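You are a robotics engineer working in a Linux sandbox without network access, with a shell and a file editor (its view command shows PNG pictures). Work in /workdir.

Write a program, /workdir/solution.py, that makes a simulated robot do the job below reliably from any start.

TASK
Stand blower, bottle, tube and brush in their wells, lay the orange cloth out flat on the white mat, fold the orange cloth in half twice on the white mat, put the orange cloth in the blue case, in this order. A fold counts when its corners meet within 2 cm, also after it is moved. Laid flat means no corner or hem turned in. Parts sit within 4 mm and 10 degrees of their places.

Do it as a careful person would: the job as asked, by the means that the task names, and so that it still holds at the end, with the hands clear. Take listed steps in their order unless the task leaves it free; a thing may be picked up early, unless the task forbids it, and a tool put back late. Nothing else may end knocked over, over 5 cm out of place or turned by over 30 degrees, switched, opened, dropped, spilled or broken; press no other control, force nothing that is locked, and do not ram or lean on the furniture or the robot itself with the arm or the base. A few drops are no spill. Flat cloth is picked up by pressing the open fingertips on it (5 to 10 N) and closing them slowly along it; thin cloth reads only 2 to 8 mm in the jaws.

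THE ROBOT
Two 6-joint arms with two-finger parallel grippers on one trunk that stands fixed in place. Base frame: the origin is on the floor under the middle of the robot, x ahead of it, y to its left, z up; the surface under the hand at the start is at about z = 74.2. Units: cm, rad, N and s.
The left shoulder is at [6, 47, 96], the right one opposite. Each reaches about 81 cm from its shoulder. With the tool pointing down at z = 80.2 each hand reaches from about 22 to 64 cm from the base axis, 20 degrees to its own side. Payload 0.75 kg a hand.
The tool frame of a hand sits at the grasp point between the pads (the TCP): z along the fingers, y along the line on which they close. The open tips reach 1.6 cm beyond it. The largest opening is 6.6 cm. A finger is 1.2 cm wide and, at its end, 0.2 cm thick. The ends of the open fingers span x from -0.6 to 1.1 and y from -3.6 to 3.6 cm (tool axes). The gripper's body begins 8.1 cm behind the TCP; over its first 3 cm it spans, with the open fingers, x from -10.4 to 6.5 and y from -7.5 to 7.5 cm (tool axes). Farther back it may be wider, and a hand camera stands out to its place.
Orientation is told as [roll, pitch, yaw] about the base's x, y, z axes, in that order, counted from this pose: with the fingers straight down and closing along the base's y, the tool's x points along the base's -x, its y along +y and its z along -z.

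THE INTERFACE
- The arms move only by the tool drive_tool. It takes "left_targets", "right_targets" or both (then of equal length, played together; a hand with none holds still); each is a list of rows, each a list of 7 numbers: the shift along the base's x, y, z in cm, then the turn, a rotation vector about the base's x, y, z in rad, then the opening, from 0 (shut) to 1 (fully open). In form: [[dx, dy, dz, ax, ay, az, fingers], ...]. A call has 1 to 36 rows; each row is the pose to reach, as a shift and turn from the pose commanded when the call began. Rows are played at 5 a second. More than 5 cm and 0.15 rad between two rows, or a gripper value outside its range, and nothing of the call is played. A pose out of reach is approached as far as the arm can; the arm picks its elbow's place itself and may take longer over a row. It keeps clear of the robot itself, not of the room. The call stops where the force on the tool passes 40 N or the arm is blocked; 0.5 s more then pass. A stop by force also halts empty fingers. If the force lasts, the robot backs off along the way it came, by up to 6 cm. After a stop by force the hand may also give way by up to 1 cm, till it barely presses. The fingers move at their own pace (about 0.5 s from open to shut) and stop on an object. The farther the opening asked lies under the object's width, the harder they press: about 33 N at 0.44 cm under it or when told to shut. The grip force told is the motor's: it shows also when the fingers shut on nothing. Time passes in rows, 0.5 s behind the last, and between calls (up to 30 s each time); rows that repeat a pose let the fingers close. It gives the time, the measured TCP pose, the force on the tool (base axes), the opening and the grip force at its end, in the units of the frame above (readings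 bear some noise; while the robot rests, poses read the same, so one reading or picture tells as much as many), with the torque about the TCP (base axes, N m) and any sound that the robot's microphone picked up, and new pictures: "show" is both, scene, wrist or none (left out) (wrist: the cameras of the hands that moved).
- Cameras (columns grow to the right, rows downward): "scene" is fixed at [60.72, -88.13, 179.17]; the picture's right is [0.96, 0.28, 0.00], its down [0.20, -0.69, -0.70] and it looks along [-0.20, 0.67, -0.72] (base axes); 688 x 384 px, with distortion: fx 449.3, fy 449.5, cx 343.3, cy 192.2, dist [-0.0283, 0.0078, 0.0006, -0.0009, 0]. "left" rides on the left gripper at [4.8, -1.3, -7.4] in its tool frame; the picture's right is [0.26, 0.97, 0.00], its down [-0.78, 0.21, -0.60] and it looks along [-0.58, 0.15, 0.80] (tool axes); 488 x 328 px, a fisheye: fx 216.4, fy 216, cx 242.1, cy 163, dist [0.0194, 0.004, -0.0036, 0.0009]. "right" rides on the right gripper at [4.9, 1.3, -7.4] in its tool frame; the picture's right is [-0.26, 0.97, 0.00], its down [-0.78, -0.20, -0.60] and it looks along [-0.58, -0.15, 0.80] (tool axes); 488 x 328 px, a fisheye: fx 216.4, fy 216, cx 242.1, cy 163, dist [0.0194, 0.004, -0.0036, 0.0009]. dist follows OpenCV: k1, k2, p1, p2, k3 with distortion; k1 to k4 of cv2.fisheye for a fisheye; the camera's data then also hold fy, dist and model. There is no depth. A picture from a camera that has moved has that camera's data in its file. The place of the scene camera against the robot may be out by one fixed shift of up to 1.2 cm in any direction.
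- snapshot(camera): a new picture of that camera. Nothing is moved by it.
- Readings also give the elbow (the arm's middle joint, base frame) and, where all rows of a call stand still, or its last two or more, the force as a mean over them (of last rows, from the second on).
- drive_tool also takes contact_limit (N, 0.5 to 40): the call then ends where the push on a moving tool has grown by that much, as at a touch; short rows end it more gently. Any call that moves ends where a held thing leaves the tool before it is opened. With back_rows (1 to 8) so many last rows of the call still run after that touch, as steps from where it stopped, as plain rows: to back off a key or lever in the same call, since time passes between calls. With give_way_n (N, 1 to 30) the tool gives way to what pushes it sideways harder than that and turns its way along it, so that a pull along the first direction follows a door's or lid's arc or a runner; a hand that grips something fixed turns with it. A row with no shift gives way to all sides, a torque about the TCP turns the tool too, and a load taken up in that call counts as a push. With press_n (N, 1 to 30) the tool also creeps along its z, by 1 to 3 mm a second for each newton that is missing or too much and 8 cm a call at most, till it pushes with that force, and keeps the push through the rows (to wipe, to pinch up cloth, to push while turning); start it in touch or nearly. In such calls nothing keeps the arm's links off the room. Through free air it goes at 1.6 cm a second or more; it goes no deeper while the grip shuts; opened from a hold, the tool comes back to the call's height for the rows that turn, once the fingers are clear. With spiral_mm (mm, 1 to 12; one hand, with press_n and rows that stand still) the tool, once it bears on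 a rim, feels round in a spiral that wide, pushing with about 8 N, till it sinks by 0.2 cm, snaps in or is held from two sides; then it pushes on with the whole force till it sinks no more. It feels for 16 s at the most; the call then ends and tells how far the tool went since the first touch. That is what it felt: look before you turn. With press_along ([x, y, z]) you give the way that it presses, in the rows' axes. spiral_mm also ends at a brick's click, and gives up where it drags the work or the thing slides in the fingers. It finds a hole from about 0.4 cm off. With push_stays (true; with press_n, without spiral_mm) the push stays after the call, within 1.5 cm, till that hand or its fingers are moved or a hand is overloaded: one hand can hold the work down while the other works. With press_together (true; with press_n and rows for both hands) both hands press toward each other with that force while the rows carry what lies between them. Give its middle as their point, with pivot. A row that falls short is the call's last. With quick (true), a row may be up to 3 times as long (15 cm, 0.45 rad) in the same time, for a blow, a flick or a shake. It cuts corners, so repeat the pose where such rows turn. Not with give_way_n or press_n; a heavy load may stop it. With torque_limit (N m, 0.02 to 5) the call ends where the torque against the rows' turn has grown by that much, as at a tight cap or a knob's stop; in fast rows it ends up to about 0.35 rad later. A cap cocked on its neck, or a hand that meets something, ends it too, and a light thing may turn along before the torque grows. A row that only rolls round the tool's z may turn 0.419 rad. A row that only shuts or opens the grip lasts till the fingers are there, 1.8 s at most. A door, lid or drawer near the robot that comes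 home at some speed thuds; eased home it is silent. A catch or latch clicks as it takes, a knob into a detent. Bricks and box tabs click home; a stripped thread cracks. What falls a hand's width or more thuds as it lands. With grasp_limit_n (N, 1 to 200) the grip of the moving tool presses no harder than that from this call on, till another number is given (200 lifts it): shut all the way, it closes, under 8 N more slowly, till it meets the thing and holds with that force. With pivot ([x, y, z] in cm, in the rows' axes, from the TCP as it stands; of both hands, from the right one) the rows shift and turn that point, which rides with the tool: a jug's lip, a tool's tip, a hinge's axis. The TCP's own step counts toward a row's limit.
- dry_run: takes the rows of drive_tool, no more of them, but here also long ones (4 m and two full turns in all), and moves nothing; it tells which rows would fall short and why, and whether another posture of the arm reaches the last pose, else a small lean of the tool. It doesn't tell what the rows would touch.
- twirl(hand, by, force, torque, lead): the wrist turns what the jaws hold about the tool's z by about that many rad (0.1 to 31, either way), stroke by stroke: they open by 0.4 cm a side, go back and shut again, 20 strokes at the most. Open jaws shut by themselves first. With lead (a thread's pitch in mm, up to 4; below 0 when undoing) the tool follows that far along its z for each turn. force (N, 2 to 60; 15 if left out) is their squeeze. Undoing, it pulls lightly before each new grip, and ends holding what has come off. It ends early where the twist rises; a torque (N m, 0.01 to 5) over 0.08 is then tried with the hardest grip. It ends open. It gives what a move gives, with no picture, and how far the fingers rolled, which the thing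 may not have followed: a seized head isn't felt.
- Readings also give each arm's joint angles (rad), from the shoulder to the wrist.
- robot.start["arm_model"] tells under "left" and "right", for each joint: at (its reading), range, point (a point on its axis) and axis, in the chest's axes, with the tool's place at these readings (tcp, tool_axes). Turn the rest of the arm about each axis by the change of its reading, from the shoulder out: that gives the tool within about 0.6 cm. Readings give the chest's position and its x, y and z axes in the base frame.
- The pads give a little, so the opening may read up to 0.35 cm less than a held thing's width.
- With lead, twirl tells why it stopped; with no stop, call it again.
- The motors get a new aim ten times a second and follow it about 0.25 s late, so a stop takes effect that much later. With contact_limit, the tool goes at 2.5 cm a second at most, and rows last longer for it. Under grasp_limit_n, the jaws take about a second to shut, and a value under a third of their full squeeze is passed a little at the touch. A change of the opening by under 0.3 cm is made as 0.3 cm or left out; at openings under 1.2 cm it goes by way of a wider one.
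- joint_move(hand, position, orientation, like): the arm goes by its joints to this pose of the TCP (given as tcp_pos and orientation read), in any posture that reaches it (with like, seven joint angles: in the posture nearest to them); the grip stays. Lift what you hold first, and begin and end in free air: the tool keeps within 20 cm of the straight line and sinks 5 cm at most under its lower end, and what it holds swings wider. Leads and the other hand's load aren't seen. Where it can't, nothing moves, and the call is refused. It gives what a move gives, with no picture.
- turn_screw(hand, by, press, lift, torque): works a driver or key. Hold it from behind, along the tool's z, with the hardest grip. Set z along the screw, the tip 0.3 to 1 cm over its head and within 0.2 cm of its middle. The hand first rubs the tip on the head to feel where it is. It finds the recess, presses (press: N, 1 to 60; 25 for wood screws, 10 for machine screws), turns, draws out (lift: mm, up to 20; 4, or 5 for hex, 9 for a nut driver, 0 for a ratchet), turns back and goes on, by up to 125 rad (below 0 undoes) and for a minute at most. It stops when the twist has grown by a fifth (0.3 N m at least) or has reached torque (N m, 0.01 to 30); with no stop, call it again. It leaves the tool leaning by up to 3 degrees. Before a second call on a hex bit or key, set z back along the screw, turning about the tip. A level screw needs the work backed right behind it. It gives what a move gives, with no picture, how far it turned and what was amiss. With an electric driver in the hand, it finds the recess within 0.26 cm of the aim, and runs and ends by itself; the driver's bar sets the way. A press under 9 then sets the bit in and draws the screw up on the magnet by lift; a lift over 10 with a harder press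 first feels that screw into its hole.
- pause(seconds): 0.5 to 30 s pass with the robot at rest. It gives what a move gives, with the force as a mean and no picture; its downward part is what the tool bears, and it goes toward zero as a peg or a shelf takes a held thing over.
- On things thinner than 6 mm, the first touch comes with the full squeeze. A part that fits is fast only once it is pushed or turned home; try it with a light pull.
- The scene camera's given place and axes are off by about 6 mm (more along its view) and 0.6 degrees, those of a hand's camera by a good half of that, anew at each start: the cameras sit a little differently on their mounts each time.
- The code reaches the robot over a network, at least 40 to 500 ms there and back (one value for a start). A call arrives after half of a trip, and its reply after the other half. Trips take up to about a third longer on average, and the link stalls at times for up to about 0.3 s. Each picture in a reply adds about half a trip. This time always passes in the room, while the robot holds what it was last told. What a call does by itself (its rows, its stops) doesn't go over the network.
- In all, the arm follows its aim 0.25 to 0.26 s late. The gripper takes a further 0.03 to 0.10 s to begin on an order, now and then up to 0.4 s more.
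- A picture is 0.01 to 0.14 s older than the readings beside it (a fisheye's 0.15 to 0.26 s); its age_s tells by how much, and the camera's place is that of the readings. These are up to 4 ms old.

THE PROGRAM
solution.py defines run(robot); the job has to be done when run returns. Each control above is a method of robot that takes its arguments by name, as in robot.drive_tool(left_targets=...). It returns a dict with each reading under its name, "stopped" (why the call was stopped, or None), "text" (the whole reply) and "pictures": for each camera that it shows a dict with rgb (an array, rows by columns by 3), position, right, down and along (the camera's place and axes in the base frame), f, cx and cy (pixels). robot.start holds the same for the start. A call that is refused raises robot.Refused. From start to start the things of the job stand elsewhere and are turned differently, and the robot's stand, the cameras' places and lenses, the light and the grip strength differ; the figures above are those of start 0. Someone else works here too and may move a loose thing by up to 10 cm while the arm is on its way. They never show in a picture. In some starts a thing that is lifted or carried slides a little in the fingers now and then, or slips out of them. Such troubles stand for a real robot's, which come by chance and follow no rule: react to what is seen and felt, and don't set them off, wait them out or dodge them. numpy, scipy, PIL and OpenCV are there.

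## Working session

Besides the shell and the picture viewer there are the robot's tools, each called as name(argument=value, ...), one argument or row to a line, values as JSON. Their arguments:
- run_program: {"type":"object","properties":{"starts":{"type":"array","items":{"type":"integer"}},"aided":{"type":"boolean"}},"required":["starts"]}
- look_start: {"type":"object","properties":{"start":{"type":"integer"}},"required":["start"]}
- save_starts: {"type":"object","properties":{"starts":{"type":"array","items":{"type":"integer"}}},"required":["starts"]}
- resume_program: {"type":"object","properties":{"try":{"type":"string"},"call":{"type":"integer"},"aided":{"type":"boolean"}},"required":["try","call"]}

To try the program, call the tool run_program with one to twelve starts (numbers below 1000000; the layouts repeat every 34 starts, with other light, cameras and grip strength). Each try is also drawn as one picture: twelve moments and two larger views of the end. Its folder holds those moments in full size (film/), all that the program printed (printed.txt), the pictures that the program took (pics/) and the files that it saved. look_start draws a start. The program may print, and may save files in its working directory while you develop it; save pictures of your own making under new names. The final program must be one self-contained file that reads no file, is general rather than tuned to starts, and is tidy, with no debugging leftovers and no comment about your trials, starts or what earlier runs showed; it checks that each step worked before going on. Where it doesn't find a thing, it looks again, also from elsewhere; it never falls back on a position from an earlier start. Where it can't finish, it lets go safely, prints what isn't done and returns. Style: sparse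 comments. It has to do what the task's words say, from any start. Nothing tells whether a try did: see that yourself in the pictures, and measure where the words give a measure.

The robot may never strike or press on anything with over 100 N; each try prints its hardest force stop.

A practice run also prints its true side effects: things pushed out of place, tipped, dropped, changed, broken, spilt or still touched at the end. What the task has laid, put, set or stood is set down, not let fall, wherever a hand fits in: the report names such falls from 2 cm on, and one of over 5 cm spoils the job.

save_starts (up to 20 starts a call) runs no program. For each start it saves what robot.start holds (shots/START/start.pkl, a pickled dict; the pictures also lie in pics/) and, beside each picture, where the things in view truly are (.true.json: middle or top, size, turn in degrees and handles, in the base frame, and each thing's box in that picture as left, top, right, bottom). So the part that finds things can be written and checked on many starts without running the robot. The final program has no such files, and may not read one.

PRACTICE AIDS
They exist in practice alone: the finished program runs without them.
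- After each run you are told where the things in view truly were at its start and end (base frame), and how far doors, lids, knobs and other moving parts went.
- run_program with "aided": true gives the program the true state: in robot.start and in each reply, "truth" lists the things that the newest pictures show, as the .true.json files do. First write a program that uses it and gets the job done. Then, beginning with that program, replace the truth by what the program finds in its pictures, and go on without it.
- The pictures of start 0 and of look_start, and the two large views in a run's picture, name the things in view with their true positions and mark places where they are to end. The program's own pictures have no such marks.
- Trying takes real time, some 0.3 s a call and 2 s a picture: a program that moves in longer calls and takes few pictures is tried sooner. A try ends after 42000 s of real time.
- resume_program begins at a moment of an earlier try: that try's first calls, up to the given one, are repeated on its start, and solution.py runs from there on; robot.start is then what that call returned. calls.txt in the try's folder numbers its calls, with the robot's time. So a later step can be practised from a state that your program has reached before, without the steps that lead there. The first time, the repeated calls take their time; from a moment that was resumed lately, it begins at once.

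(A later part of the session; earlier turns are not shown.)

View /workdir/v/a.png

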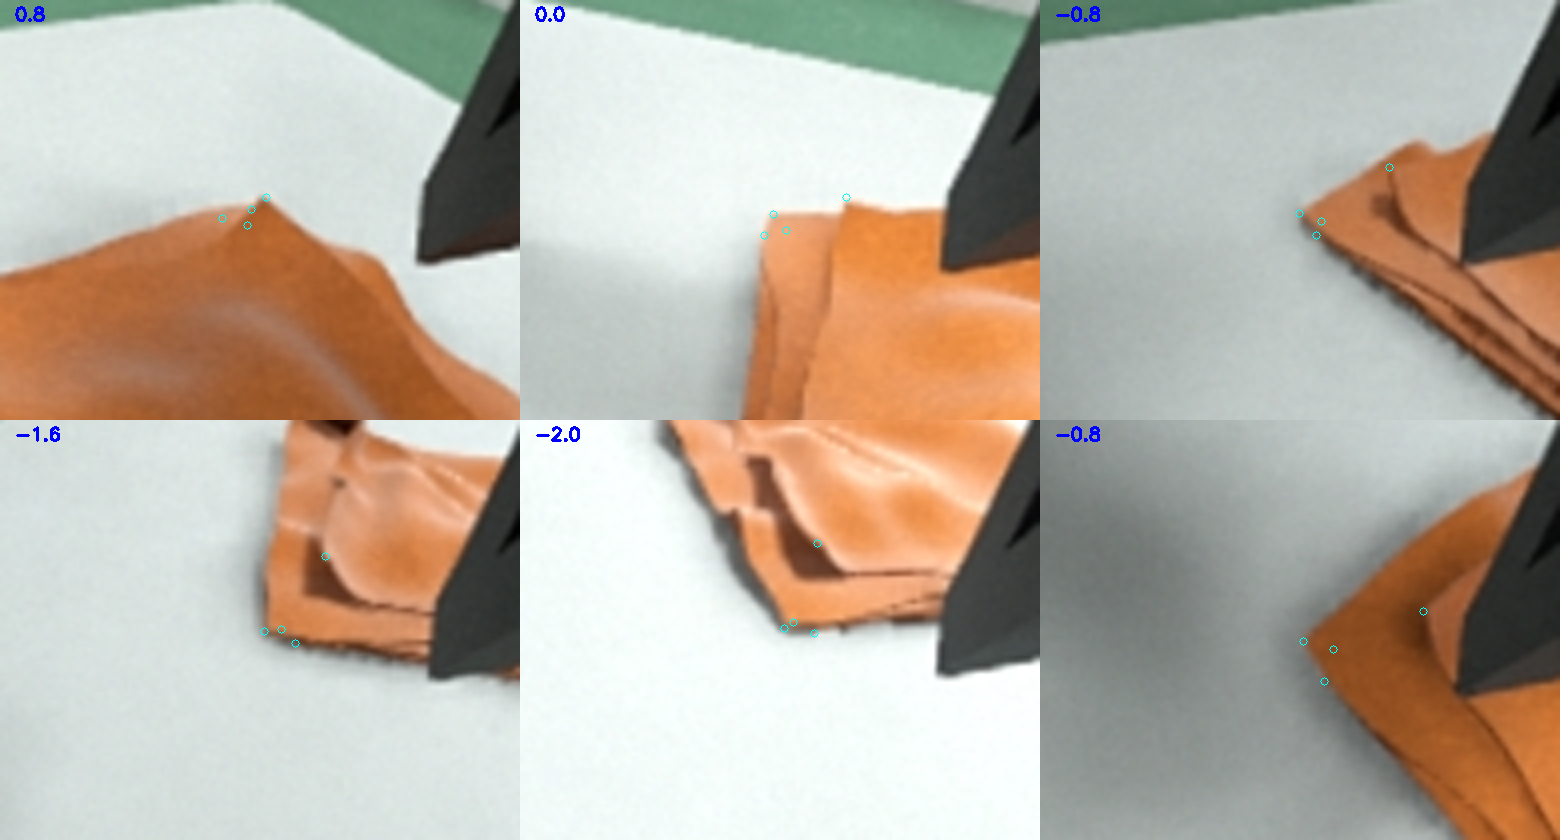

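```bash
cd /workdir && cat > q.py <<'E'
def run(robot):
    V.update(popq()); log('SEEN 0 VARIANT',V); e=Exp(robot,'/workdir/runs/%s/packed'%V['state'])
    def body(c):
        c.cloth_at=c.mat.point(0,0); o=c.see_cloth(27); q=Folded(o); tell(c,'T start'); L,R=c.arms; c.wary=False
        for k in V['do']:
            c.wary=False
            if k[0]=='peek': peek(c,L,q.far_left,*k[1:])
            if k[0]=='dab':
                g={L:Grip(q.far_left-k[1]*q.way-k[2]*q.across,np.pi/4,0.)}; c.hover(g); c.touch_down(g,k[3]); tell(c,'T on'); c.call('pause',seconds=k[4]); c.lift_off(g)
            if k[0]=='pinch':
                _,a,b,yaw,w,drift,sq=k; d=heading(yaw); g={L:Grip(q.far_left-a*q.way-b*q.across-w/2*d,yaw,w,-drift*w/2*d)}
                c.hover(g); c.pinch(g,squeeze=sq,thickness=0); tell(c,'T on'); near(c,'on',L); c.unpinch(g)
            tell(c,'T '+k[0]); near(c,k[0],L)
    record(e.c,robot,body)
E
./build.sh q.py; echo '[{"state":"246_start123","do":[["dab",1.5,1.8,10,20],["dab",2.5,2.8,10,5],["pinch",2,1.3,1.57,3.6,1,15]]},{"state":"246_start123","do":[["pinch",1.3,1.5,0.8,3.6,1,15]]},{"state":"246_start123","do":[["pinch",1.2,2.2,0,3.6,1,15]]}]' > queue.json
```

```text
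(no output)
```

resume_program(
  try="255_start123",
  call=493,
  aided=true,
)

```text
start 123: the program ran to its end; ended at 935 s after 31 calls; force stops 0; side effects: none; picture: runs/257_start123/film.png
truly, at the start (base frame, cm): black air blower middle [61.5, 33.7, 79.4], turned 133.0 degrees; white spray bottle middle [49.8, 50.3, 79.1], turned 11.0 degrees; yellow swab tube middle [67.4, 51.4, 78.2], turned -104.0 degrees; red keyboard brush middle [46.3, 30.7, 78.6], turned -72.0 degrees; orange cloth middle [31.7, 43.4, 76.2], its own corners [[27.8, 40.1, 74.1], [35.9, 35.2, 74.1], [26.0, 38.7, 76.8], [36.1, 55.6, 74.1]], 20% lying open; white mat top [43.5, 6.0, 74.2], turned -90.0 degrees; blue case top [37.0, -27.5, 74.4], turned -90.0 degrees; blue case middle [40.2, -27.5, 75.5], turned -90.0 degrees
truly, at the end (base frame, cm): black air blower middle [51.7, -19.4, 79.8], turned 48.0 degrees; white spray bottle middle [51.5, -25.8, 79.5], turned -66.0 degrees; yellow swab tube middle [51.5, -31.2, 78.6], turned -160.0 degrees; red keyboard brush middle [51.5, -36.2, 79.0], turned -92.0 degrees; orange cloth middle [45.5, 5.5, 74.7], its own corners [[53.2, 12.5, 74.4], [52.1, 12.5, 74.3], [52.5, 12.2, 74.3], [52.0, 10.0, 75.1]], 27% lying open; white mat top [43.5, 6.0, 74.2], turned -90.0 degrees; blue case top [37.0, -27.5, 74.4], turned -90.0 degrees; blue case middle [40.2, -27.5, 75.5], turned -90.0 degrees
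```

resume_program(
  try="255_start123",
  call=493,
  aided=true,
)

```text
start 123: the program ran to its end; ended at 889 s after 15 calls; force stops 0; side effects: none; picture: runs/258_start123/film.png
truly, at the start (base frame, cm): black air blower middle [61.5, 33.7, 79.4], turned 133.0 degrees; white spray bottle middle [49.8, 50.3, 79.1], turned 11.0 degrees; yellow swab tube middle [67.4, 51.4, 78.2], turned -104.0 degrees; red keyboard brush middle [46.3, 30.7, 78.6], turned -72.0 degrees; orange cloth middle [31.7, 43.4, 76.2], its own corners [[27.8, 40.1, 74.1], [35.9, 35.2, 74.1], [26.0, 38.7, 76.8], [36.1, 55.6, 74.1]], 20% lying open; white mat top [43.5, 6.0, 74.2], turned -90.0 degrees; blue case top [37.0, -27.5, 74.4], turned -90.0 degrees; blue case middle [40.2, -27.5, 75.5], turned -90.0 degrees
truly, at the end (base frame, cm): black air blower middle [51.7, -19.4, 79.8], turned 48.0 degrees; white spray bottle middle [51.5, -25.8, 79.5], turned -66.0 degrees; yellow swab tube middle [51.5, -31.2, 78.6], turned -160.0 degrees; red keyboard brush middle [51.5, -36.2, 79.0], turned -92.0 degrees; orange cloth middle [44.9, 5.6, 74.7], its own corners [[52.1, 13.2, 74.6], [51.2, 13.1, 74.3], [51.5, 12.5, 74.3], [49.4, 9.6, 74.7]], 26% lying open; white mat top [43.5, 6.0, 74.2], turned -90.0 degrees; blue case top [37.0, -27.5, 74.4], turned -90.0 degrees; blue case middle [40.2, -27.5, 75.5], turned -90.0 degrees
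```

resume_program(
  try="255_start123",
  call=493,
  aided=true,
)

```text
start 123: the program ran to its end; ended at 889 s after 16 calls; force stops 0; side effects: none; picture: runs/259_start123/film.png
truly, at the start (base frame, cm): black air blower middle [61.5, 33.7, 79.4], turned 133.0 degrees; white spray bottle middle [49.8, 50.3, 79.1], turned 11.0 degrees; yellow swab tube middle [67.4, 51.4, 78.2], turned -104.0 degrees; red keyboard brush middle [46.3, 30.7, 78.6], turned -72.0 degrees; orange cloth middle [31.7, 43.4, 76.2], its own corners [[27.8, 40.1, 74.1], [35.9, 35.2, 74.1], [26.0, 38.7, 76.8], [36.1, 55.6, 74.1]], 20% lying open; white mat top [43.5, 6.0, 74.2], turned -90.0 degrees; blue case top [37.0, -27.5, 74.4], turned -90.0 degrees; blue case middle [40.2, -27.5, 75.5], turned -90.0 degrees
truly, at the end (base frame, cm): black air blower middle [51.7, -19.4, 79.8], turned 48.0 degrees; white spray bottle middle [51.5, -25.8, 79.5], turned -66.0 degrees; yellow swab tube middle [51.5, -31.2, 78.6], turned -160.0 degrees; red keyboard brush middle [51.5, -36.2, 79.0], turned -92.0 degrees; orange cloth middle [45.0, 5.9, 74.7], its own corners [[52.3, 12.9, 74.9], [51.5, 13.0, 74.4], [52.1, 12.6, 74.3], [50.5, 12.0, 74.8]], 26% lying open; white mat top [43.5, 6.0, 74.2], turned -90.0 degrees; blue case top [37.0, -27.5, 74.4], turned -90.0 degrees; blue case middle [40.2, -27.5, 75.5], turned -90.0 degrees
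```

```bash
cd /workdir && G="T " ./show.sh 257 258 259
```

```text
== runs/257_start123
SEEN 0 VARIANT {'state': '246_start123', 'do': [['dab', 1.5, 1.8, 10, 20], ['dab', 2.5, 2.8, 10, 5], ['pinch', 2, 1.3, 1.57, 3.6, 1, 15]]}
  T start  0:(8.5 7.1 0.2) 1:(7.7 7.2 0.1) 2:(8.1 6.7 0.1) 3:(7.4 5.6 1.8) max 2.5 [6.6, 6.59] R (1.4 -12.2 19.3) L (1.4 12.0 19.3)
  T on     0:(9.0 6.5 0.9) 1:(8.1 6.9 0.3) 2:(8.5 6.5 0.0) 3:(8.3 5.2 0.3) max 1.7 [0.0, 6.59] R (-12.5 -43.9 26.7) L (7.8 4.9 0.4)
  T dab    0:(8.9 6.8 0.2) 1:(8.0 7.0 0.1) 2:(8.5 6.5 0.1) 3:(8.0 5.3 1.5) max 2.2 [0.0, 6.59] R (-12.5 -43.9 26.7) L (7.3 5.3 4.9)
  T on     0:(9.2 6.5 0.8) 1:(8.4 6.6 0.6) 2:(8.9 6.2 0.1) 3:(8.4 4.8 1.2) max 1.9 [0.0, 6.59] R (-12.5 -43.9 26.7) L (6.7 3.8 0.4)
  T dab    0:(9.2 6.6 0.3) 1:(8.4 6.7 0.1) 2:(8.8 6.2 0.1) 3:(8.4 5.0 1.4) max 2.1 [0.0, 6.59] R (-12.5 -43.9 26.7) L (6.1 4.3 4.7)
  T on     0:(9.7 6.4 0.1) 1:(8.7 6.5 0.2) 2:(9.1 6.2 0.1) 3:(8.9 2.4 0.6) max 4.1 [0.23, 6.59] R (-12.5 -43.9 26.7) L (7.0 2.4 0.3)
  T pinch  0:(9.7 6.5 0.2) 1:(8.6 6.5 0.1) 2:(9.0 6.2 0.1) 3:(8.5 4.0 0.9) max 2.9 [3.55, 6.59] R (-12.5 -43.9 26.7) L (6.4 4.0 6.8)
== runs/258_start123
SEEN 0 VARIANT {'state': '246_start123', 'do': [['pinch', 1.3, 1.5, 0.8, 3.6, 1, 15]]}
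  T start  0:(8.5 7.1 0.2) 1:(7.7 7.2 0.1) 2:(8.1 6.7 0.1) 3:(7.4 5.6 1.8) max 2.5 [6.6, 6.59] R (1.3 -12.2 19.4) L (1.4 12.0 19.3)
  T on     0:(8.1 6.1 1.5) 1:(7.5 6.2 0.1) 2:(7.6 5.8 0.1) 3:(5.8 3.3 0.2) max 3.8 [0.24, 6.59] R (-12.5 -44.0 26.6) L (5.7 3.3 0.3)
  T pinch  0:(8.6 7.2 0.4) 1:(7.7 7.1 0.1) 2:(8.0 6.5 0.1) 3:(5.9 3.6 0.5) max 4.5 [3.58, 6.59] R (-12.5 -44.0 26.6) L (6.0 4.2 6.0)
== runs/259_start123
SEEN 0 VARIANT {'state': '246_start123', 'do': [['pinch', 1.2, 2.2, 0, 3.6, 1, 15]]}
  T start  0:(8.5 7.1 0.2) 1:(7.7 7.2 0.1) 2:(8.1 6.7 0.1) 3:(7.4 5.6 1.8) max 2.5 [6.6, 6.59] R (1.3 -12.2 19.4) L (1.4 12.0 19.3)
  T on     0:(7.4 6.2 1.8) 1:(7.5 7.0 0.3) 2:(7.9 6.7 0.1) 3:(4.4 5.9 0.4) max 3.6 [0.24, 6.59] R (-12.5 -43.9 26.6) L (4.3 5.1 0.4)
  T pinch  0:(8.8 6.9 0.7) 1:(8.0 7.0 0.2) 2:(8.6 6.6 0.1) 3:(7.0 6.0 0.6) max 2.0 [3.6, 6.59] R (-12.5 -43.9 26.6) L (5.7 4.9 5.8)
```

View /workdir/v/a.png

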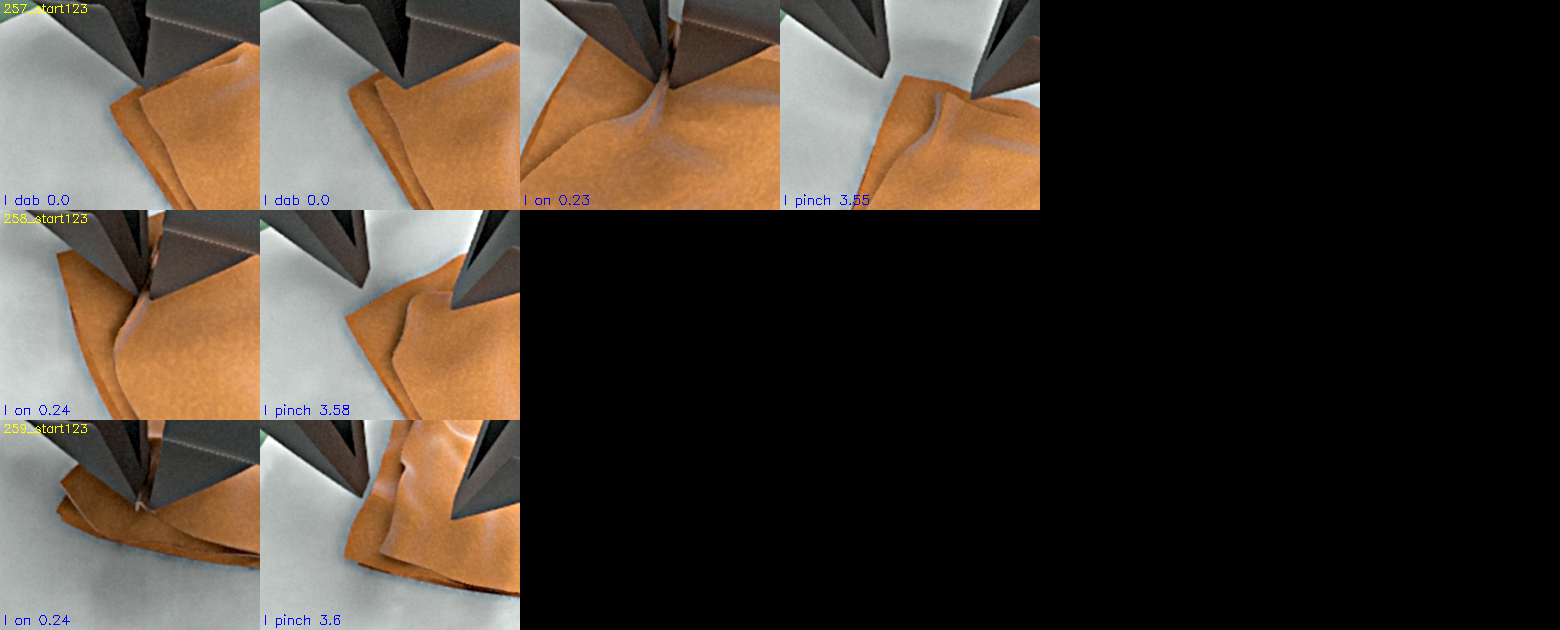

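```bash
cd /workdir && cat zlog.py; python3 zlog.py 246 | cut -c1-900
```

```text
import sys,glob,re,numpy as np
P=lambda s:np.array([[float(x) for x in m.split()] for m in re.findall(r'\d:\(([^)]*)\)',s)])
for d in sorted(sum([glob.glob(f'runs/{a}*') for a in sys.argv[1:]],[])):
    L=open(d+'/log.txt').read().split('\n'); out=[]; step=''; way=0; H=[]
    for i,l in enumerate(L):
        if l.startswith('STEP'): step=l.split()[1]; way=0
        if l.startswith('lay'): way=float(l.split()[-2]); rk=''.join(re.search(r'\[(\d), (\d)\]',l).groups())
        if l.startswith('SEEN'):
            op=float(re.search(r'\(([\d.]+),',l)[1]); p=P(L[i+2]); f=L[i+1].split()[1]
            if op>.84: out.append(l.split()[1]+('L'+rk if way else step[:2])+':'+','.join('%d'%round(z*10)+'*'*int(way*x>0) for x,y,z in p))
            if f=='1':
                o=np.argsort(np.linalg.norm(p-p[0],axis=1)); a,b=p[o[1]]-p[0],p[max(o[2:])]-p[min(o[2:])]
                H.append(l.split()[1]+step[:2]+':%.1f,%.1f'%(np.hypot(*a[:2]),np.hypot(*b[:2])))
    print(d[-3:],' '.join(out)); print('     half',' '.join(H))
121 6L01:1*,1*,1,21 7L00:1*,1*,1,21 8L00:1*,1*,8,21 9sm:2,1,8,21 10sm:4,1,9,21 11sm:2,1,6,21 12sm:1,1,6,18 15L01:1,1,11*,12* 16sm:1,1,9,14 17sm:1,1,10,14 18sm:1,1,10,17 19sm:1,1,11,17 20sq:1,1,11,17 30L00:12,3*,1*,1 31sm:13,3,1,1 32sm:14,3,1,1
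     half 21fi:0.7,0.5 22cr:0.4,1.0 23tu:0.6,1.2 24sl:0.6,0.9 33fi:1.2,0.3 34cr:1.0,0.2 35tu:0.4,0.3
122 6L10:5*,12,3,1* 7sm:5,14,2,1 8sm:2,14,2,1 9sm:2,17,2,1 10sm:2,13,3,1 11sm:4,14,3,1 30L00:5,3*,1*,1 31L10:1*,1*,2,1
     half 12fi:0.7,0.7
123 5L20:3,1,19*,8* 6L00:1*,1*,16,17 7sm:1,1,16,17 8sm:1,1,16,17 9sm:1,1,17,18 10sm:1,1,13,7 11sm:1,1,12,8 12L01:1,2*,8*,14 13L03:1,4,4*,8* 19L00:1,1,7*,1* 21L00:1*,1*,9,11 22sm:1,1,9,11 23sm:1,1,9,11 24sm:1,1,9,11 25sm:1,1,10,11
     half 26fi:3.0,0.8 27cr:2.9,1.0 28tu:2.7,0.7 29tu:2.4,0.7
124 6L30:1,1*,4*,8 7sm:1,1,4,9 8sm:1,1,5,9
     half 9fi:1.1,2.5 10cr:1.3,2.3 11tu:1.3,2.3 12sl:1.2,2.3
125 4L01:1*,1,1,11* 5sm:1,1,1,9 6sm:2,1,1,6 7L00:2*,1*,1,8 8sq:5,1,1,10 9sm:4,1,1,9 10sm:4,1,1,14 11sm:4,1,1,14 12sm:3,1,1,11 13sm:3,1,1,13 14sq:3,1,1,12 18L01:3*,23,1,1* 19sq:3,23,1,1 20sm:3,13,1,1 21sm:1,13,1,3
     half 22fi:4.4,0.7 23cr:4.1,0.7 24tu:4.0,0.4 25sl:0.3,0.4
126 6L00:1*,4,1,11* 7L03:1,5,1*,4* 8L00:2*,2*,14,6 9L00:2*,5*,8,6 10L00:2*,1*,8,5 11L00:1*,4,19,4* 12sm:1,4,19,6 13sm:1,1,8,7
     half 14fi:0.8,0.2 15cr:0.5,0.3 16tu:0.5,0.6 17tu:0.4,0.6 18sl:0.4,0.5
127 8L01:6,1,1*,1* 9L10:6*,1*,1,1 10sm:6,1,1,1 11sm:6,1,1,1 12sm:7,1,1,1 13sm:7,1,1,1 22L00:8,1*,1*,11 23L03:3*,6*,1,11 24sq:3,5,1,11 25sm:2,4,1,11 26sm:2,4,1,12 27sm:2,4,1,11 28sm:3,4,1,11 29sm:2,5,1,11 30sm:2,4,1,11
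     half 14fi:0.9,1.1 15cr:0.8,1.1 16tu:0.7,1.1 17sl:0.6,1.1 31fi:2.4,0.9 32cr:2.0,0.1 33tu:1.7,0.2 34sl:1.6,0.1
128 
     half 
129 3L00:4,9*,4*,3 4sm:4,9,4,4 5sm:4,9,3,4 6sm:4,9,4,4 14L02:1*,9*,1,3 15L00:1*,9*,1,4 16sm:1,9,1,2 17sm:1,10,1,2 25L00:2*,10,1,2* 26sm:2,10,1,2 27sm:2,10,1,1 28sm:2,11,1,1
     half 7fi:0.5,0.5 8cr:0.3,0.6 9tu:0.3,0.5 10sl:0.3,0.6 11se:0.2,2.6 18fi:1.1,0.4 19cr:1.1,0.2 20tu:0.9,0.4 21sl:0.8,0.4 22se:0.9,2.8 29fi:0.4,0.7 30cr:0.4,0.3 31tu:0.4,0.3 32sl:0.5,0.3 33se:3.5,0.3
130 5L01:16,1*,1*,1 6sm:12,1,1,1 7sm:12,3,1,1 8sm:9,4,1,1 22L00:4*,15*,5,1 23sm:3,2,5,1 24sq:3,1,6,1 25sm:3,2,3,1 26sm:5,2,3,1
     half 9fi:1.2,1.1 10cr:0.5,0.4 11tu:0.4,0.4 12sl:0.4,0.2 13tu:0.3,0.3 14sl:0.4,0.4 27fi:0.4,0.7 28cr:0.4,0.7 29tu:0.2,0.7 30sl:0.3,0.7
131 5L00:1,2*,2*,2 6sm:1,2,1,1 7sm:1,2,2,1
     half 8fi:1.1,0.9 9cr:0.4,0.4 10tu:0.3,0.6 11sl:0.4,0.5
154 
     half 
```

```bash
cd /workdir && cat > p1.py <<'E'
from ed import *
sub('f_cloth','''    def lift_off(self''','''    def iron(self, arm, grips, press):
        """At each grip the shut fingers press on the cloth and open, which smooths it without moving it."""
        self.hover({arm: grips[0]})
        for grip in grips:
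            shut = Grip(grip.point + grip.drift, grip.closing, 0.0)
            shut.pose = grip.pose
            self.touch_down({arm: shut}, press)
            self.unpinch({arm: grip}, press)

    def lift_off(self''')
sub('f_cloth','def unpinch(self, grips):','def unpinch(self, grips, press=3):')
sub('f_cloth','self.land(grips, 3)','self.land(grips, press)')
sub('f_cloth','self.bear_down(rows, 3, grasp','self.bear_down(rows, press, grasp')
cut('g_fold','    def crease(','    def off_place','''    def crease(self, outline):
        half = Folded(outline)
        way = unit(half.far_right - half.near_right)
        grips = [Grip(half.point(0.9, 0) + ahead * way, bearing(way) + np.pi, 6.2) for ahead in (4.5, 11.5, 18.5, 25)]
        if grips := [grip for grip in grips if self.can_take(self.right, grip)]:
            self.iron(self.right, grips, 7)
        tell(self, "HALF"); log("  creased", len(grips))  #D
        self.creased = True

''')
sub('q.py',"            tell(c,'T '+k[0])","""            if k[0]=='iron':
                _,a,b,yaw,w,drift,press=k; d=heading(yaw); g=Grip(q.far_left-a*q.way-b*q.across+drift*w/2*d,yaw,w,-drift*w/2*d)
                assert c.can_take(L,g); c.iron(L,[g],press)
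            tell(c,'T '+k[0])""")
E
python3 p1.py; ./build.sh q.py; python3 t36.py | grep -B4 crease | cut -c1-80| tr -d '\n' | sed 's/ *touch//g'; echo '[{"state":"246_start123","do":[["iron",4.5,4.5,0.8,6,1,4],["iron",13.5,4.5,1.57,6,0,7],["iron",6,2.2,0,6,1,4]]},{"state":"246_start123","do":[["iron",1.8,6,1.57,6,1,4],["iron",6,1.8,0,6,1,4]]}]' > queue.json
```

```text
 [(array([29.7, -3.7]), 0.0)] [(array([36.7, -3.7]), 0.0)] [(array([43.7, -3.7]), 0.0)] [(array([50.2, -3.7]), 0.0)]   crease [40.   2.7]-- [(array([29.7, -3.7]), 0.0)] [(array([36.7, -3.7]), 0.0)] [(array([43.7, -3.7]), 0.0)] [(array([50.2, -3.7]), 0.0)]   crease [40.   2.7]--   first_fold [40.   3.5] [(array([29.7, -3.7]), 0.0)] [(array([36.7, -3.7]), 0.0)] [(array([43.7, -3.7]), 0.0)]   crease [40.   2.7] items=2.9(r.bear)-- [(array([29.7, -3.7]), 0.0)] [(array([36.7, -3.7]), 0.0)] [(array([43.7, -3.7]), 0.0)] [(array([50.2, -3.7]), 0.0)]   crease [40.   2.7]-- [(array([29.7, -3.7]), 0.0)] [(array([36.7, -3.7]), 0.0)] [(array([43.7, -3.7]), 0.0)] [(array([50.2, -3.7]), 0.0)]   crease [40.   2.7]-- [(array([29.7, -3.7]), 0.0)] [(array([36.7, -3.7]), 0.0)] [(array([43.7, -3.7]), 0.0)] [(array([50.2, -3.7]), 0.0)]   crease [40.   2.7]-- [(array([31.2, -3.7]), 0.0)] [(array([38.2, -3.7]), 0.0)] [(array([45.2, -3.7]), 0.0)] [(array([51.7, -3.7]), 0.0)]   crease [41.5  2.7]
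```

resume_program(
  try="255_start123",
  call=493,
  aided=true,
)

```text
start 123: the program ran to its end; ended at 914 s after 29 calls; force stops 0; side effects: none; picture: runs/260_start123/film.png
truly, at the start (base frame, cm): black air blower middle [61.5, 33.7, 79.4], turned 133.0 degrees; white spray bottle middle [49.8, 50.3, 79.1], turned 11.0 degrees; yellow swab tube middle [67.4, 51.4, 78.2], turned -104.0 degrees; red keyboard brush middle [46.3, 30.7, 78.6], turned -72.0 degrees; orange cloth middle [31.7, 43.4, 76.2], its own corners [[27.8, 40.1, 74.1], [35.9, 35.2, 74.1], [26.0, 38.7, 76.8], [36.1, 55.6, 74.1]], 20% lying open; white mat top [43.5, 6.0, 74.2], turned -90.0 degrees; blue case top [37.0, -27.5, 74.4], turned -90.0 degrees; blue case middle [40.2, -27.5, 75.5], turned -90.0 degrees
truly, at the end (base frame, cm): black air blower middle [51.7, -19.4, 79.8], turned 48.0 degrees; white spray bottle middle [51.5, -25.8, 79.5], turned -66.0 degrees; yellow swab tube middle [51.5, -31.2, 78.6], turned -160.0 degrees; red keyboard brush middle [51.5, -36.2, 79.0], turned -92.0 degrees; orange cloth middle [49.2, 8.0, 74.7], its own corners [[55.7, 16.0, 74.5], [55.0, 16.0, 74.3], [55.4, 15.5, 74.3], [54.5, 15.1, 76.0]], 26% lying open; white mat top [43.5, 6.0, 74.2], turned -90.0 degrees; blue case top [37.0, -27.5, 74.4], turned -90.0 degrees; blue case middle [40.2, -27.5, 75.5], turned -90.0 degrees
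```

resume_program(
  try="255_start123",
  call=493,
  aided=true,
)

```text
start 123: the program ran to its end; ended at 877 s after 6 calls; force stops 0; side effects: none; picture: runs/261_start123/film.png
truly, at the start (base frame, cm): black air blower middle [61.5, 33.7, 79.4], turned 133.0 degrees; white spray bottle middle [49.8, 50.3, 79.1], turned 11.0 degrees; yellow swab tube middle [67.4, 51.4, 78.2], turned -104.0 degrees; red keyboard brush middle [46.3, 30.7, 78.6], turned -72.0 degrees; orange cloth middle [31.7, 43.4, 76.2], its own corners [[27.8, 40.1, 74.1], [35.9, 35.2, 74.1], [26.0, 38.7, 76.8], [36.1, 55.6, 74.1]], 20% lying open; white mat top [43.5, 6.0, 74.2], turned -90.0 degrees; blue case top [37.0, -27.5, 74.4], turned -90.0 degrees; blue case middle [40.2, -27.5, 75.5], turned -90.0 degrees
truly, at the end (base frame, cm): black air blower middle [51.7, -19.4, 79.8], turned 48.0 degrees; white spray bottle middle [51.5, -25.8, 79.5], turned -66.0 degrees; yellow swab tube middle [51.5, -31.2, 78.6], turned -160.0 degrees; red keyboard brush middle [51.5, -36.2, 79.0], turned -92.0 degrees; orange cloth middle [45.0, 5.6, 74.7], its own corners [[52.0, 13.1, 74.4], [51.2, 13.2, 74.3], [51.6, 12.7, 74.3], [50.9, 11.6, 76.0]], 26% lying open; white mat top [43.5, 6.0, 74.2], turned -90.0 degrees; blue case top [37.0, -27.5, 74.4], turned -90.0 degrees; blue case middle [40.2, -27.5, 75.5], turned -90.0 degrees
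FAILED OutOfReach('the left hand cannot reach [51.  7. 76.]')
```

```bash
cd /workdir && G="T |FAIL|Error" ./show.sh 260 261
```

```text
== runs/260_start123
SEEN 0 VARIANT {'state': '246_start123', 'do': [['iron', 4.5, 4.5, 0.8, 6, 1, 4], ['iron', 13.5, 4.5, 1.57, 6, 0, 7], ['iron', 6, 2.2, 0, 6, 1, 4]]}
  T start  0:(8.5 7.1 0.2) 1:(7.7 7.2 0.1) 2:(8.1 6.7 0.1) 3:(7.4 5.6 1.8) max 2.5 [6.6, 6.59] R (1.3 -12.2 19.4) L (1.4 12.0 19.3)
  T iron   0:(11.6 10.4 0.3) 1:(10.9 10.3 0.1) 2:(11.3 9.9 0.1) 3:(10.5 9.3 1.8) max 2.2 [6.02, 6.59] R (-12.5 -44.0 26.6) L (6.3 4.3 5.8)
  T iron   0:(11.6 10.4 0.3) 1:(10.9 10.3 0.1) 2:(11.3 9.9 0.1) 3:(10.5 9.3 1.8) max 2.2 [5.95, 6.59] R (-12.5 -44.0 26.6) L (-4.4 2.1 5.8)
  T iron   0:(12.2 10.0 0.3) 1:(11.5 10.0 0.1) 2:(11.9 9.5 0.1) 3:(11.0 9.1 1.8) max 2.1 [6.01, 6.59] R (-12.5 -44.0 26.6) L (5.6 4.3 5.5)
== runs/261_start123
SEEN 0 VARIANT {'state': '246_start123', 'do': [['iron', 1.8, 6, 1.57, 6, 1, 4], ['iron', 6, 1.8, 0, 6, 1, 4]]}
  T start  0:(8.5 7.1 0.2) 1:(7.7 7.2 0.1) 2:(8.1 6.7 0.1) 3:(7.4 5.6 1.8) max 2.5 [6.6, 6.59] R (1.3 -12.2 19.4) L (1.4 12.0 19.3)
FAILED 877.4 ollow(paths, grips, rest, **options)
```

```bash
cd /workdir && cat > p1.py <<'E'
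from ed import *
cut('f_cloth','    def iron(self','    def lift_off(self','')
sub('f_cloth','def unpinch(self, grips, press=3):','def unpinch(self, grips):')
sub('f_cloth','''smooth again."""
        self.land(grips, press)''','''smooth again."""
        self.land(grips, 3)''')
sub('f_cloth','self.bear_down(rows, press, grasp','self.bear_down(rows, 3, grasp')
cut('g_fold','    def crease(','    def off_place','''    def crease(self, outline):
        """The open fingertips press the first fold flat, place by place."""
        half, arm = Folded(outline), self.right
        way = unit(half.far_right - half.near_right)
        grips = [Grip(half.point(0.9, 0) + ahead * way, bearing(way) + np.pi, 4.0) for ahead in (4, 11.3, 18.6, 25.5)]
        grips = [{arm: grip} for grip in grips if self.can_take(arm, grip)]
        for grip in grips:
            if grip is grips[0]:
                self.hover(grip)
            self.touch_down(grip, 9)
        self.lift_off([arm])
        tell(self, "HALF"); log("  creased", len(grips))  #D
        self.creased = True

''')
E
python3 p1.py; cat >> fromflat.py <<'E'
def bend(c,grips,way,across):
    L=c.left; p0=L.pose; f,s,z=V['bend']; t=at_height(L.tip,MAT_Z+z)-1.0*way
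    c.go(L,L.hand(t,grips[L].closing,-s*across-f*way),step=.8,rest=3); tell(c,'bent'); near(c,'bent',L); c.go(L,p0,step=1)
E
./build.sh fromflat.py; echo '[{"state":"246_start123","folds":1,"bend":[0.4,0.25,0.4]},{"state":"246_start123","folds":1,"creased":false}]' > queue.json
```

```text
(no output)
```

resume_program(
  try="255_start123",
  call=463,
  aided=true,
)

```text
start 123: the program ran to its end; ended at 871 s after 36 calls; force stops 0; side effects: none; picture: runs/262_start123/film.png
truly, at the start (base frame, cm): black air blower middle [61.5, 33.7, 79.4], turned 133.0 degrees; white spray bottle middle [49.8, 50.3, 79.1], turned 11.0 degrees; yellow swab tube middle [67.4, 51.4, 78.2], turned -104.0 degrees; red keyboard brush middle [46.3, 30.7, 78.6], turned -72.0 degrees; orange cloth middle [31.7, 43.4, 76.2], its own corners [[27.8, 40.1, 74.1], [35.9, 35.2, 74.1], [26.0, 38.7, 76.8], [36.1, 55.6, 74.1]], 20% lying open; white mat top [43.5, 6.0, 74.2], turned -90.0 degrees; blue case top [37.0, -27.5, 74.4], turned -90.0 degrees; blue case middle [40.2, -27.5, 75.5], turned -90.0 degrees
truly, at the end (base frame, cm): black air blower middle [51.7, -19.4, 79.8], turned 48.0 degrees; white spray bottle middle [51.5, -25.8, 79.5], turned -66.0 degrees; yellow swab tube middle [51.5, -31.2, 78.6], turned -160.0 degrees; red keyboard brush middle [51.5, -36.2, 79.0], turned -92.0 degrees; orange cloth middle [42.7, 7.7, 74.7], its own corners [[48.8, 16.0, 74.9], [48.4, 15.5, 74.3], [48.8, 15.2, 74.3], [47.5, 14.9, 75.9]], 26% lying open; white mat top [43.5, 6.0, 74.2], turned -90.0 degrees; blue case top [37.0, -27.5, 74.4], turned -90.0 degrees; blue case middle [40.2, -27.5, 75.5], turned -90.0 degrees
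```

resume_program(
  try="255_start123",
  call=452,
  aided=true,
)

```text
start 123: the program ran to its end; ended at 832 s after 27 calls; force stops 0; side effects: none; picture: runs/263_start123/film.png
truly, at the start (base frame, cm): black air blower middle [61.5, 33.7, 79.4], turned 133.0 degrees; white spray bottle middle [49.8, 50.3, 79.1], turned 11.0 degrees; yellow swab tube middle [67.4, 51.4, 78.2], turned -104.0 degrees; red keyboard brush middle [46.3, 30.7, 78.6], turned -72.0 degrees; orange cloth middle [31.7, 43.4, 76.2], its own corners [[27.8, 40.1, 74.1], [35.9, 35.2, 74.1], [26.0, 38.7, 76.8], [36.1, 55.6, 74.1]], 20% lying open; white mat top [43.5, 6.0, 74.2], turned -90.0 degrees; blue case top [37.0, -27.5, 74.4], turned -90.0 degrees; blue case middle [40.2, -27.5, 75.5], turned -90.0 degrees
truly, at the end (base frame, cm): black air blower middle [51.7, -19.4, 79.8], turned 48.0 degrees; white spray bottle middle [51.5, -25.8, 79.5], turned -66.0 degrees; yellow swab tube middle [51.5, -31.2, 78.6], turned -160.0 degrees; red keyboard brush middle [51.5, -36.2, 79.0], turned -92.0 degrees; orange cloth middle [46.4, 2.9, 74.8], its own corners [[31.9, 0.5, 74.9], [56.4, 13.8, 74.3], [56.7, 13.4, 74.3], [31.8, 0.8, 74.3]], 42% lying open; white mat top [43.5, 6.0, 74.2], turned -90.0 degrees; blue case top [37.0, -27.5, 74.4], turned -90.0 degrees; blue case middle [40.2, -27.5, 75.5], turned -90.0 degrees
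```

```bash
cd /workdir && G="true|shape|shut|HELD|bent|span|down_|FOLDED|FAIL|Error|NEAR|STOP|creased" ./show.sh 262 263
```

```text
== runs/262_start123
   shape 1 [30.06 14.68 29.39 13.66] [0.09 0.91 0.18 0.4 ] 0.5 CALL [3]
   true mid [48.29  8.34] 0:(-14.6 0.5 0.3) 1:(14.5 0.0 0.1) 2:(14.7 -0.4 0.1) 3:(-14.6 -0.2 0.1) pairs [29.1   0.45 29.3   0.63 29.31 29.1 ] [] top 75.6
NEAR arms 0.4 second_fold take_end go move
  shut     0:(-9.2 1.9 3.5) 1:(18.9 2.1 0.1) 2:(19.2 1.7 0.1) 3:(-8.9 1.8 2.3) max 28.6 [0.28, 0.22] R (-7.8 -9.0 2.4) L (-7.8 -0.5 0.8)
NEAR arms -1.06 record body second_fold move
STOP 22 stopped in row 4 (left hand): the arm was blocked (hand on the other arm); the commanded pose is now the measured one
  bent     0:(-19.3 4.0 5.7) 1:(4.8 9.6 0.1) 2:(5.3 9.2 0.1) 3:(-19.4 4.3 5.0) max 25.8 [0.28, 0.17] R (-15.0 -6.0 3.2) L (-19.8 2.3 2.8)
  span 8.48
  HELD [ 1.24 -0.23 -2.67  0.79 -0.17 -3.29] apart 0.77 0.28
  down_    0:(2.1 9.1 4.2) 1:(4.9 9.5 0.1) 2:(5.3 9.2 0.1) 3:(2.0 8.9 3.6) max 5.2 [0.28, 0.17] R (4.8 -1.7 1.6) L (2.2 6.7 2.0)
  FOLDED   0:(5.3 10.0 0.7) 1:(4.9 9.5 0.1) 2:(5.3 9.2 0.1) 3:(4.0 8.9 1.7) max 2.1 [3.53, 3.53] R (9.0 -0.8 8.3) L (6.5 7.4 8.2)
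   shape 2 [13.91 14.66 15.42 14.65] [0.69 0.34 0.5  0.49] 0.24 CALL [36]
   true mid [48.07 15.39] 0:(0.4 0.6 0.7) 1:(0.0 0.1 0.1) 2:(0.4 -0.2 0.1) 3:(-0.9 -0.5 1.7) pairs [0.88 0.5  2.08 1.97 1.   1.93] [] top 76.4
== runs/263_start123
SEEN 0 VARIANT {'state': '246_start123', 'folds': 1, 'creased': False}
   shape 1 [29.48 14.51 29.94 13.89] [-0.09  0.55  0.53  0.61] 0.21 CALL [3]
   true mid [40.12  9.79] 0:(-14.7 0.2 0.2) 1:(14.6 0.4 0.1) 2:(14.9 -0.1 0.1) 3:(-14.7 -0.5 0.1) pairs [29.3   0.58 29.6   0.71 29.6  29.31] [] top 75.6
  creased 4
   shape 1 [21.27 14.97 29.29 14.82] [ 0.36 -0.19  1.41  3.32] 1.98 CALL [27]
   true mid [43.89  7.11] 0:(-12.3 -6.6 0.7) 1:(12.2 6.7 0.1) 2:(12.5 6.3 0.1) 3:(-12.4 -6.3 0.1) pairs [27.88  0.5  27.91  0.68 27.96 27.82] [] top 77.9
```

```bash
cd /workdir && for d in runs/246*; do echo $d $(grep -E "NEAR arms.*(second_fold|carry|shed)|STOP|  along" $d/log.txt | sed -E 's/NEAR arms (\S+) .* (\S+) (\S+)$/\1:\2/; s/STOP.*: (.{30}).*/STOP(\1)/' ); done; cat > t37.py <<'E'
from t30 import *
c=mock(43.5,6); L,R=c.arms; X,Y=np.eye(3)[:2]
for x,y in ((35,1),(26,4),(24,7)):
  for span in (8.5,9.5,10.5):
    print(x,y,span,end=': ')
    for ll,lr in ((.25,.6),(.35,.6),(.45,.6),(.55,.6),(.25,.7),(.35,.7),(.45,.7)):
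        P={L:L.hand(np.array([x,y+span/2,MAT_Z+3]),0,-ll*Y-.15*X),R:R.hand(np.array([x,y-span/2,MAT_Z+3]),np.pi,lr*Y)}
        print(f'({ll},{lr}) {arms_gap(P):.1f}/{stand(P[L]):.1f}/{stand(P[R]):.1f}',end=' ')
    print()
E
python3 t37.py
```

```text
runs/246_start121 STOP(the held thing left the tool; ) 0.32:go along 12.41
runs/246_start122
runs/246_start123
runs/246_start124 STOP(the held thing left the tool; ) 0.24:go along 12.4 0.46:second_fold
runs/246_start125 0.33:go along 12.96
runs/246_start126 0.3:go along 12.07 0.32:second_fold
runs/246_start127 STOP(the held thing left the tool; ) STOP(the held thing left the tool; ) 0.45:go along 12.21 0.18:go along 12.73
runs/246_start128 STOP(the held thing left the tool; )
runs/246_start129 STOP(it sank and bears again, or is) STOP(it sank and bears again, or is) 0.44:go along 11.39 -0.18:second_fold STOP(the arm was blocked (hand on t) STOP(the arm was blocked (arm near ) 0.4:go along 11.36 -0.36:second_fold STOP(the arm was blocked (hand on t) 0.46:go along 12.0 0.25:second_fold STOP(the arm was blocked (hand on t) STOP(the force on the tool passed i)
runs/246_start130 0.34:go along 12.07 STOP(the held thing left the tool; ) 0.46:go along 12.07
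runs/246_start131 0.33:go along 12.48
runs/246_start154 STOP(the held thing left the tool; )
35 1 8.5: (0.25,0.6) -0.4/12.7/10.1 (0.35,0.6) 0.8/12.6/10.1 (0.45,0.6) 2.2/12.4/10.1 (0.55,0.6) 3.7/12.2/10.1 (0.25,0.7) 0.9/12.7/9.9 (0.35,0.7) 2.2/12.6/9.9 (0.45,0.7) 3.7/12.4/9.9 
35 1 9.5: (0.25,0.6) 0.4/12.7/10.1 (0.35,0.6) 1.8/12.6/10.1 (0.45,0.6) 3.2/12.4/10.1 (0.55,0.6) 4.6/12.2/10.1 (0.25,0.7) 1.8/12.7/9.9 (0.35,0.7) 3.2/12.6/9.9 (0.45,0.7) 4.6/12.4/9.9 
35 1 10.5: (0.25,0.6) 1.4/12.7/10.1 (0.35,0.6) 2.7/12.6/10.1 (0.45,0.6) 4.1/12.4/10.1 (0.55,0.6) 5.6/12.2/10.1 (0.25,0.7) 2.8/12.7/9.9 (0.35,0.7) 4.1/12.6/9.9 (0.45,0.7) 5.6/12.4/9.9 
26 4 8.5: (0.25,0.6) -0.4/5.4/2.4 (0.35,0.6) 0.8/5.1/2.4 (0.45,0.6) 2.2/4.8/2.4 (0.55,0.6) 3.7/4.4/2.4 (0.25,0.7) 0.9/5.4/1.9 (0.35,0.7) 2.2/5.1/1.9 (0.45,0.7) 3.7/4.8/1.9 
26 4 9.5: (0.25,0.6) 0.4/5.4/2.4 (0.35,0.6) 1.8/5.1/2.4 (0.45,0.6) 3.2/4.8/2.4 (0.55,0.6) 4.6/4.4/2.4 (0.25,0.7) 1.8/5.4/1.9 (0.35,0.7) 3.2/5.1/1.9 (0.45,0.7) 4.6/4.8/1.9 
26 4 10.5: (0.25,0.6) 1.4/5.4/2.4 (0.35,0.6) 2.7/5.1/2.4 (0.45,0.6) 4.1/4.8/2.4 (0.55,0.6) 5.6/4.4/2.4 (0.25,0.7) 2.8/5.4/1.9 (0.35,0.7) 4.1/5.1/1.9 (0.45,0.7) 5.6/4.8/1.9 
24 7 8.5: (0.25,0.6) -0.4/4.3/1.6 (0.35,0.6) 0.8/4.1/1.6 (0.45,0.6) 2.2/3.7/1.6 (0.55,0.6) 3.7/3.2/1.6 (0.25,0.7) 0.9/4.3/0.9 (0.35,0.7) 2.2/4.1/0.9 (0.45,0.7) 3.7/3.7/0.9 
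24 7 9.5: (0.25,0.6) 0.4/4.3/1.6 (0.35,0.6) 1.8/4.1/1.6 (0.45,0.6) 3.2/3.7/1.6 (0.55,0.6) 4.6/3.2/1.6 (0.25,0.7) 1.8/4.3/0.9 (0.35,0.7) 3.2/4.1/0.9 (0.45,0.7) 4.6/3.7/0.9 
24 7 10.5: (0.25,0.6) 1.4/4.3/1.6 (0.35,0.6) 2.7/4.1/1.6 (0.45,0.6) 4.1/3.7/1.6 (0.55,0.6) 5.6/3.2/1.6 (0.25,0.7) 2.8/4.3/0.9 (0.35,0.7) 4.1/4.1/0.9 (0.45,0.7) 5.6/3.7/0.9 
```

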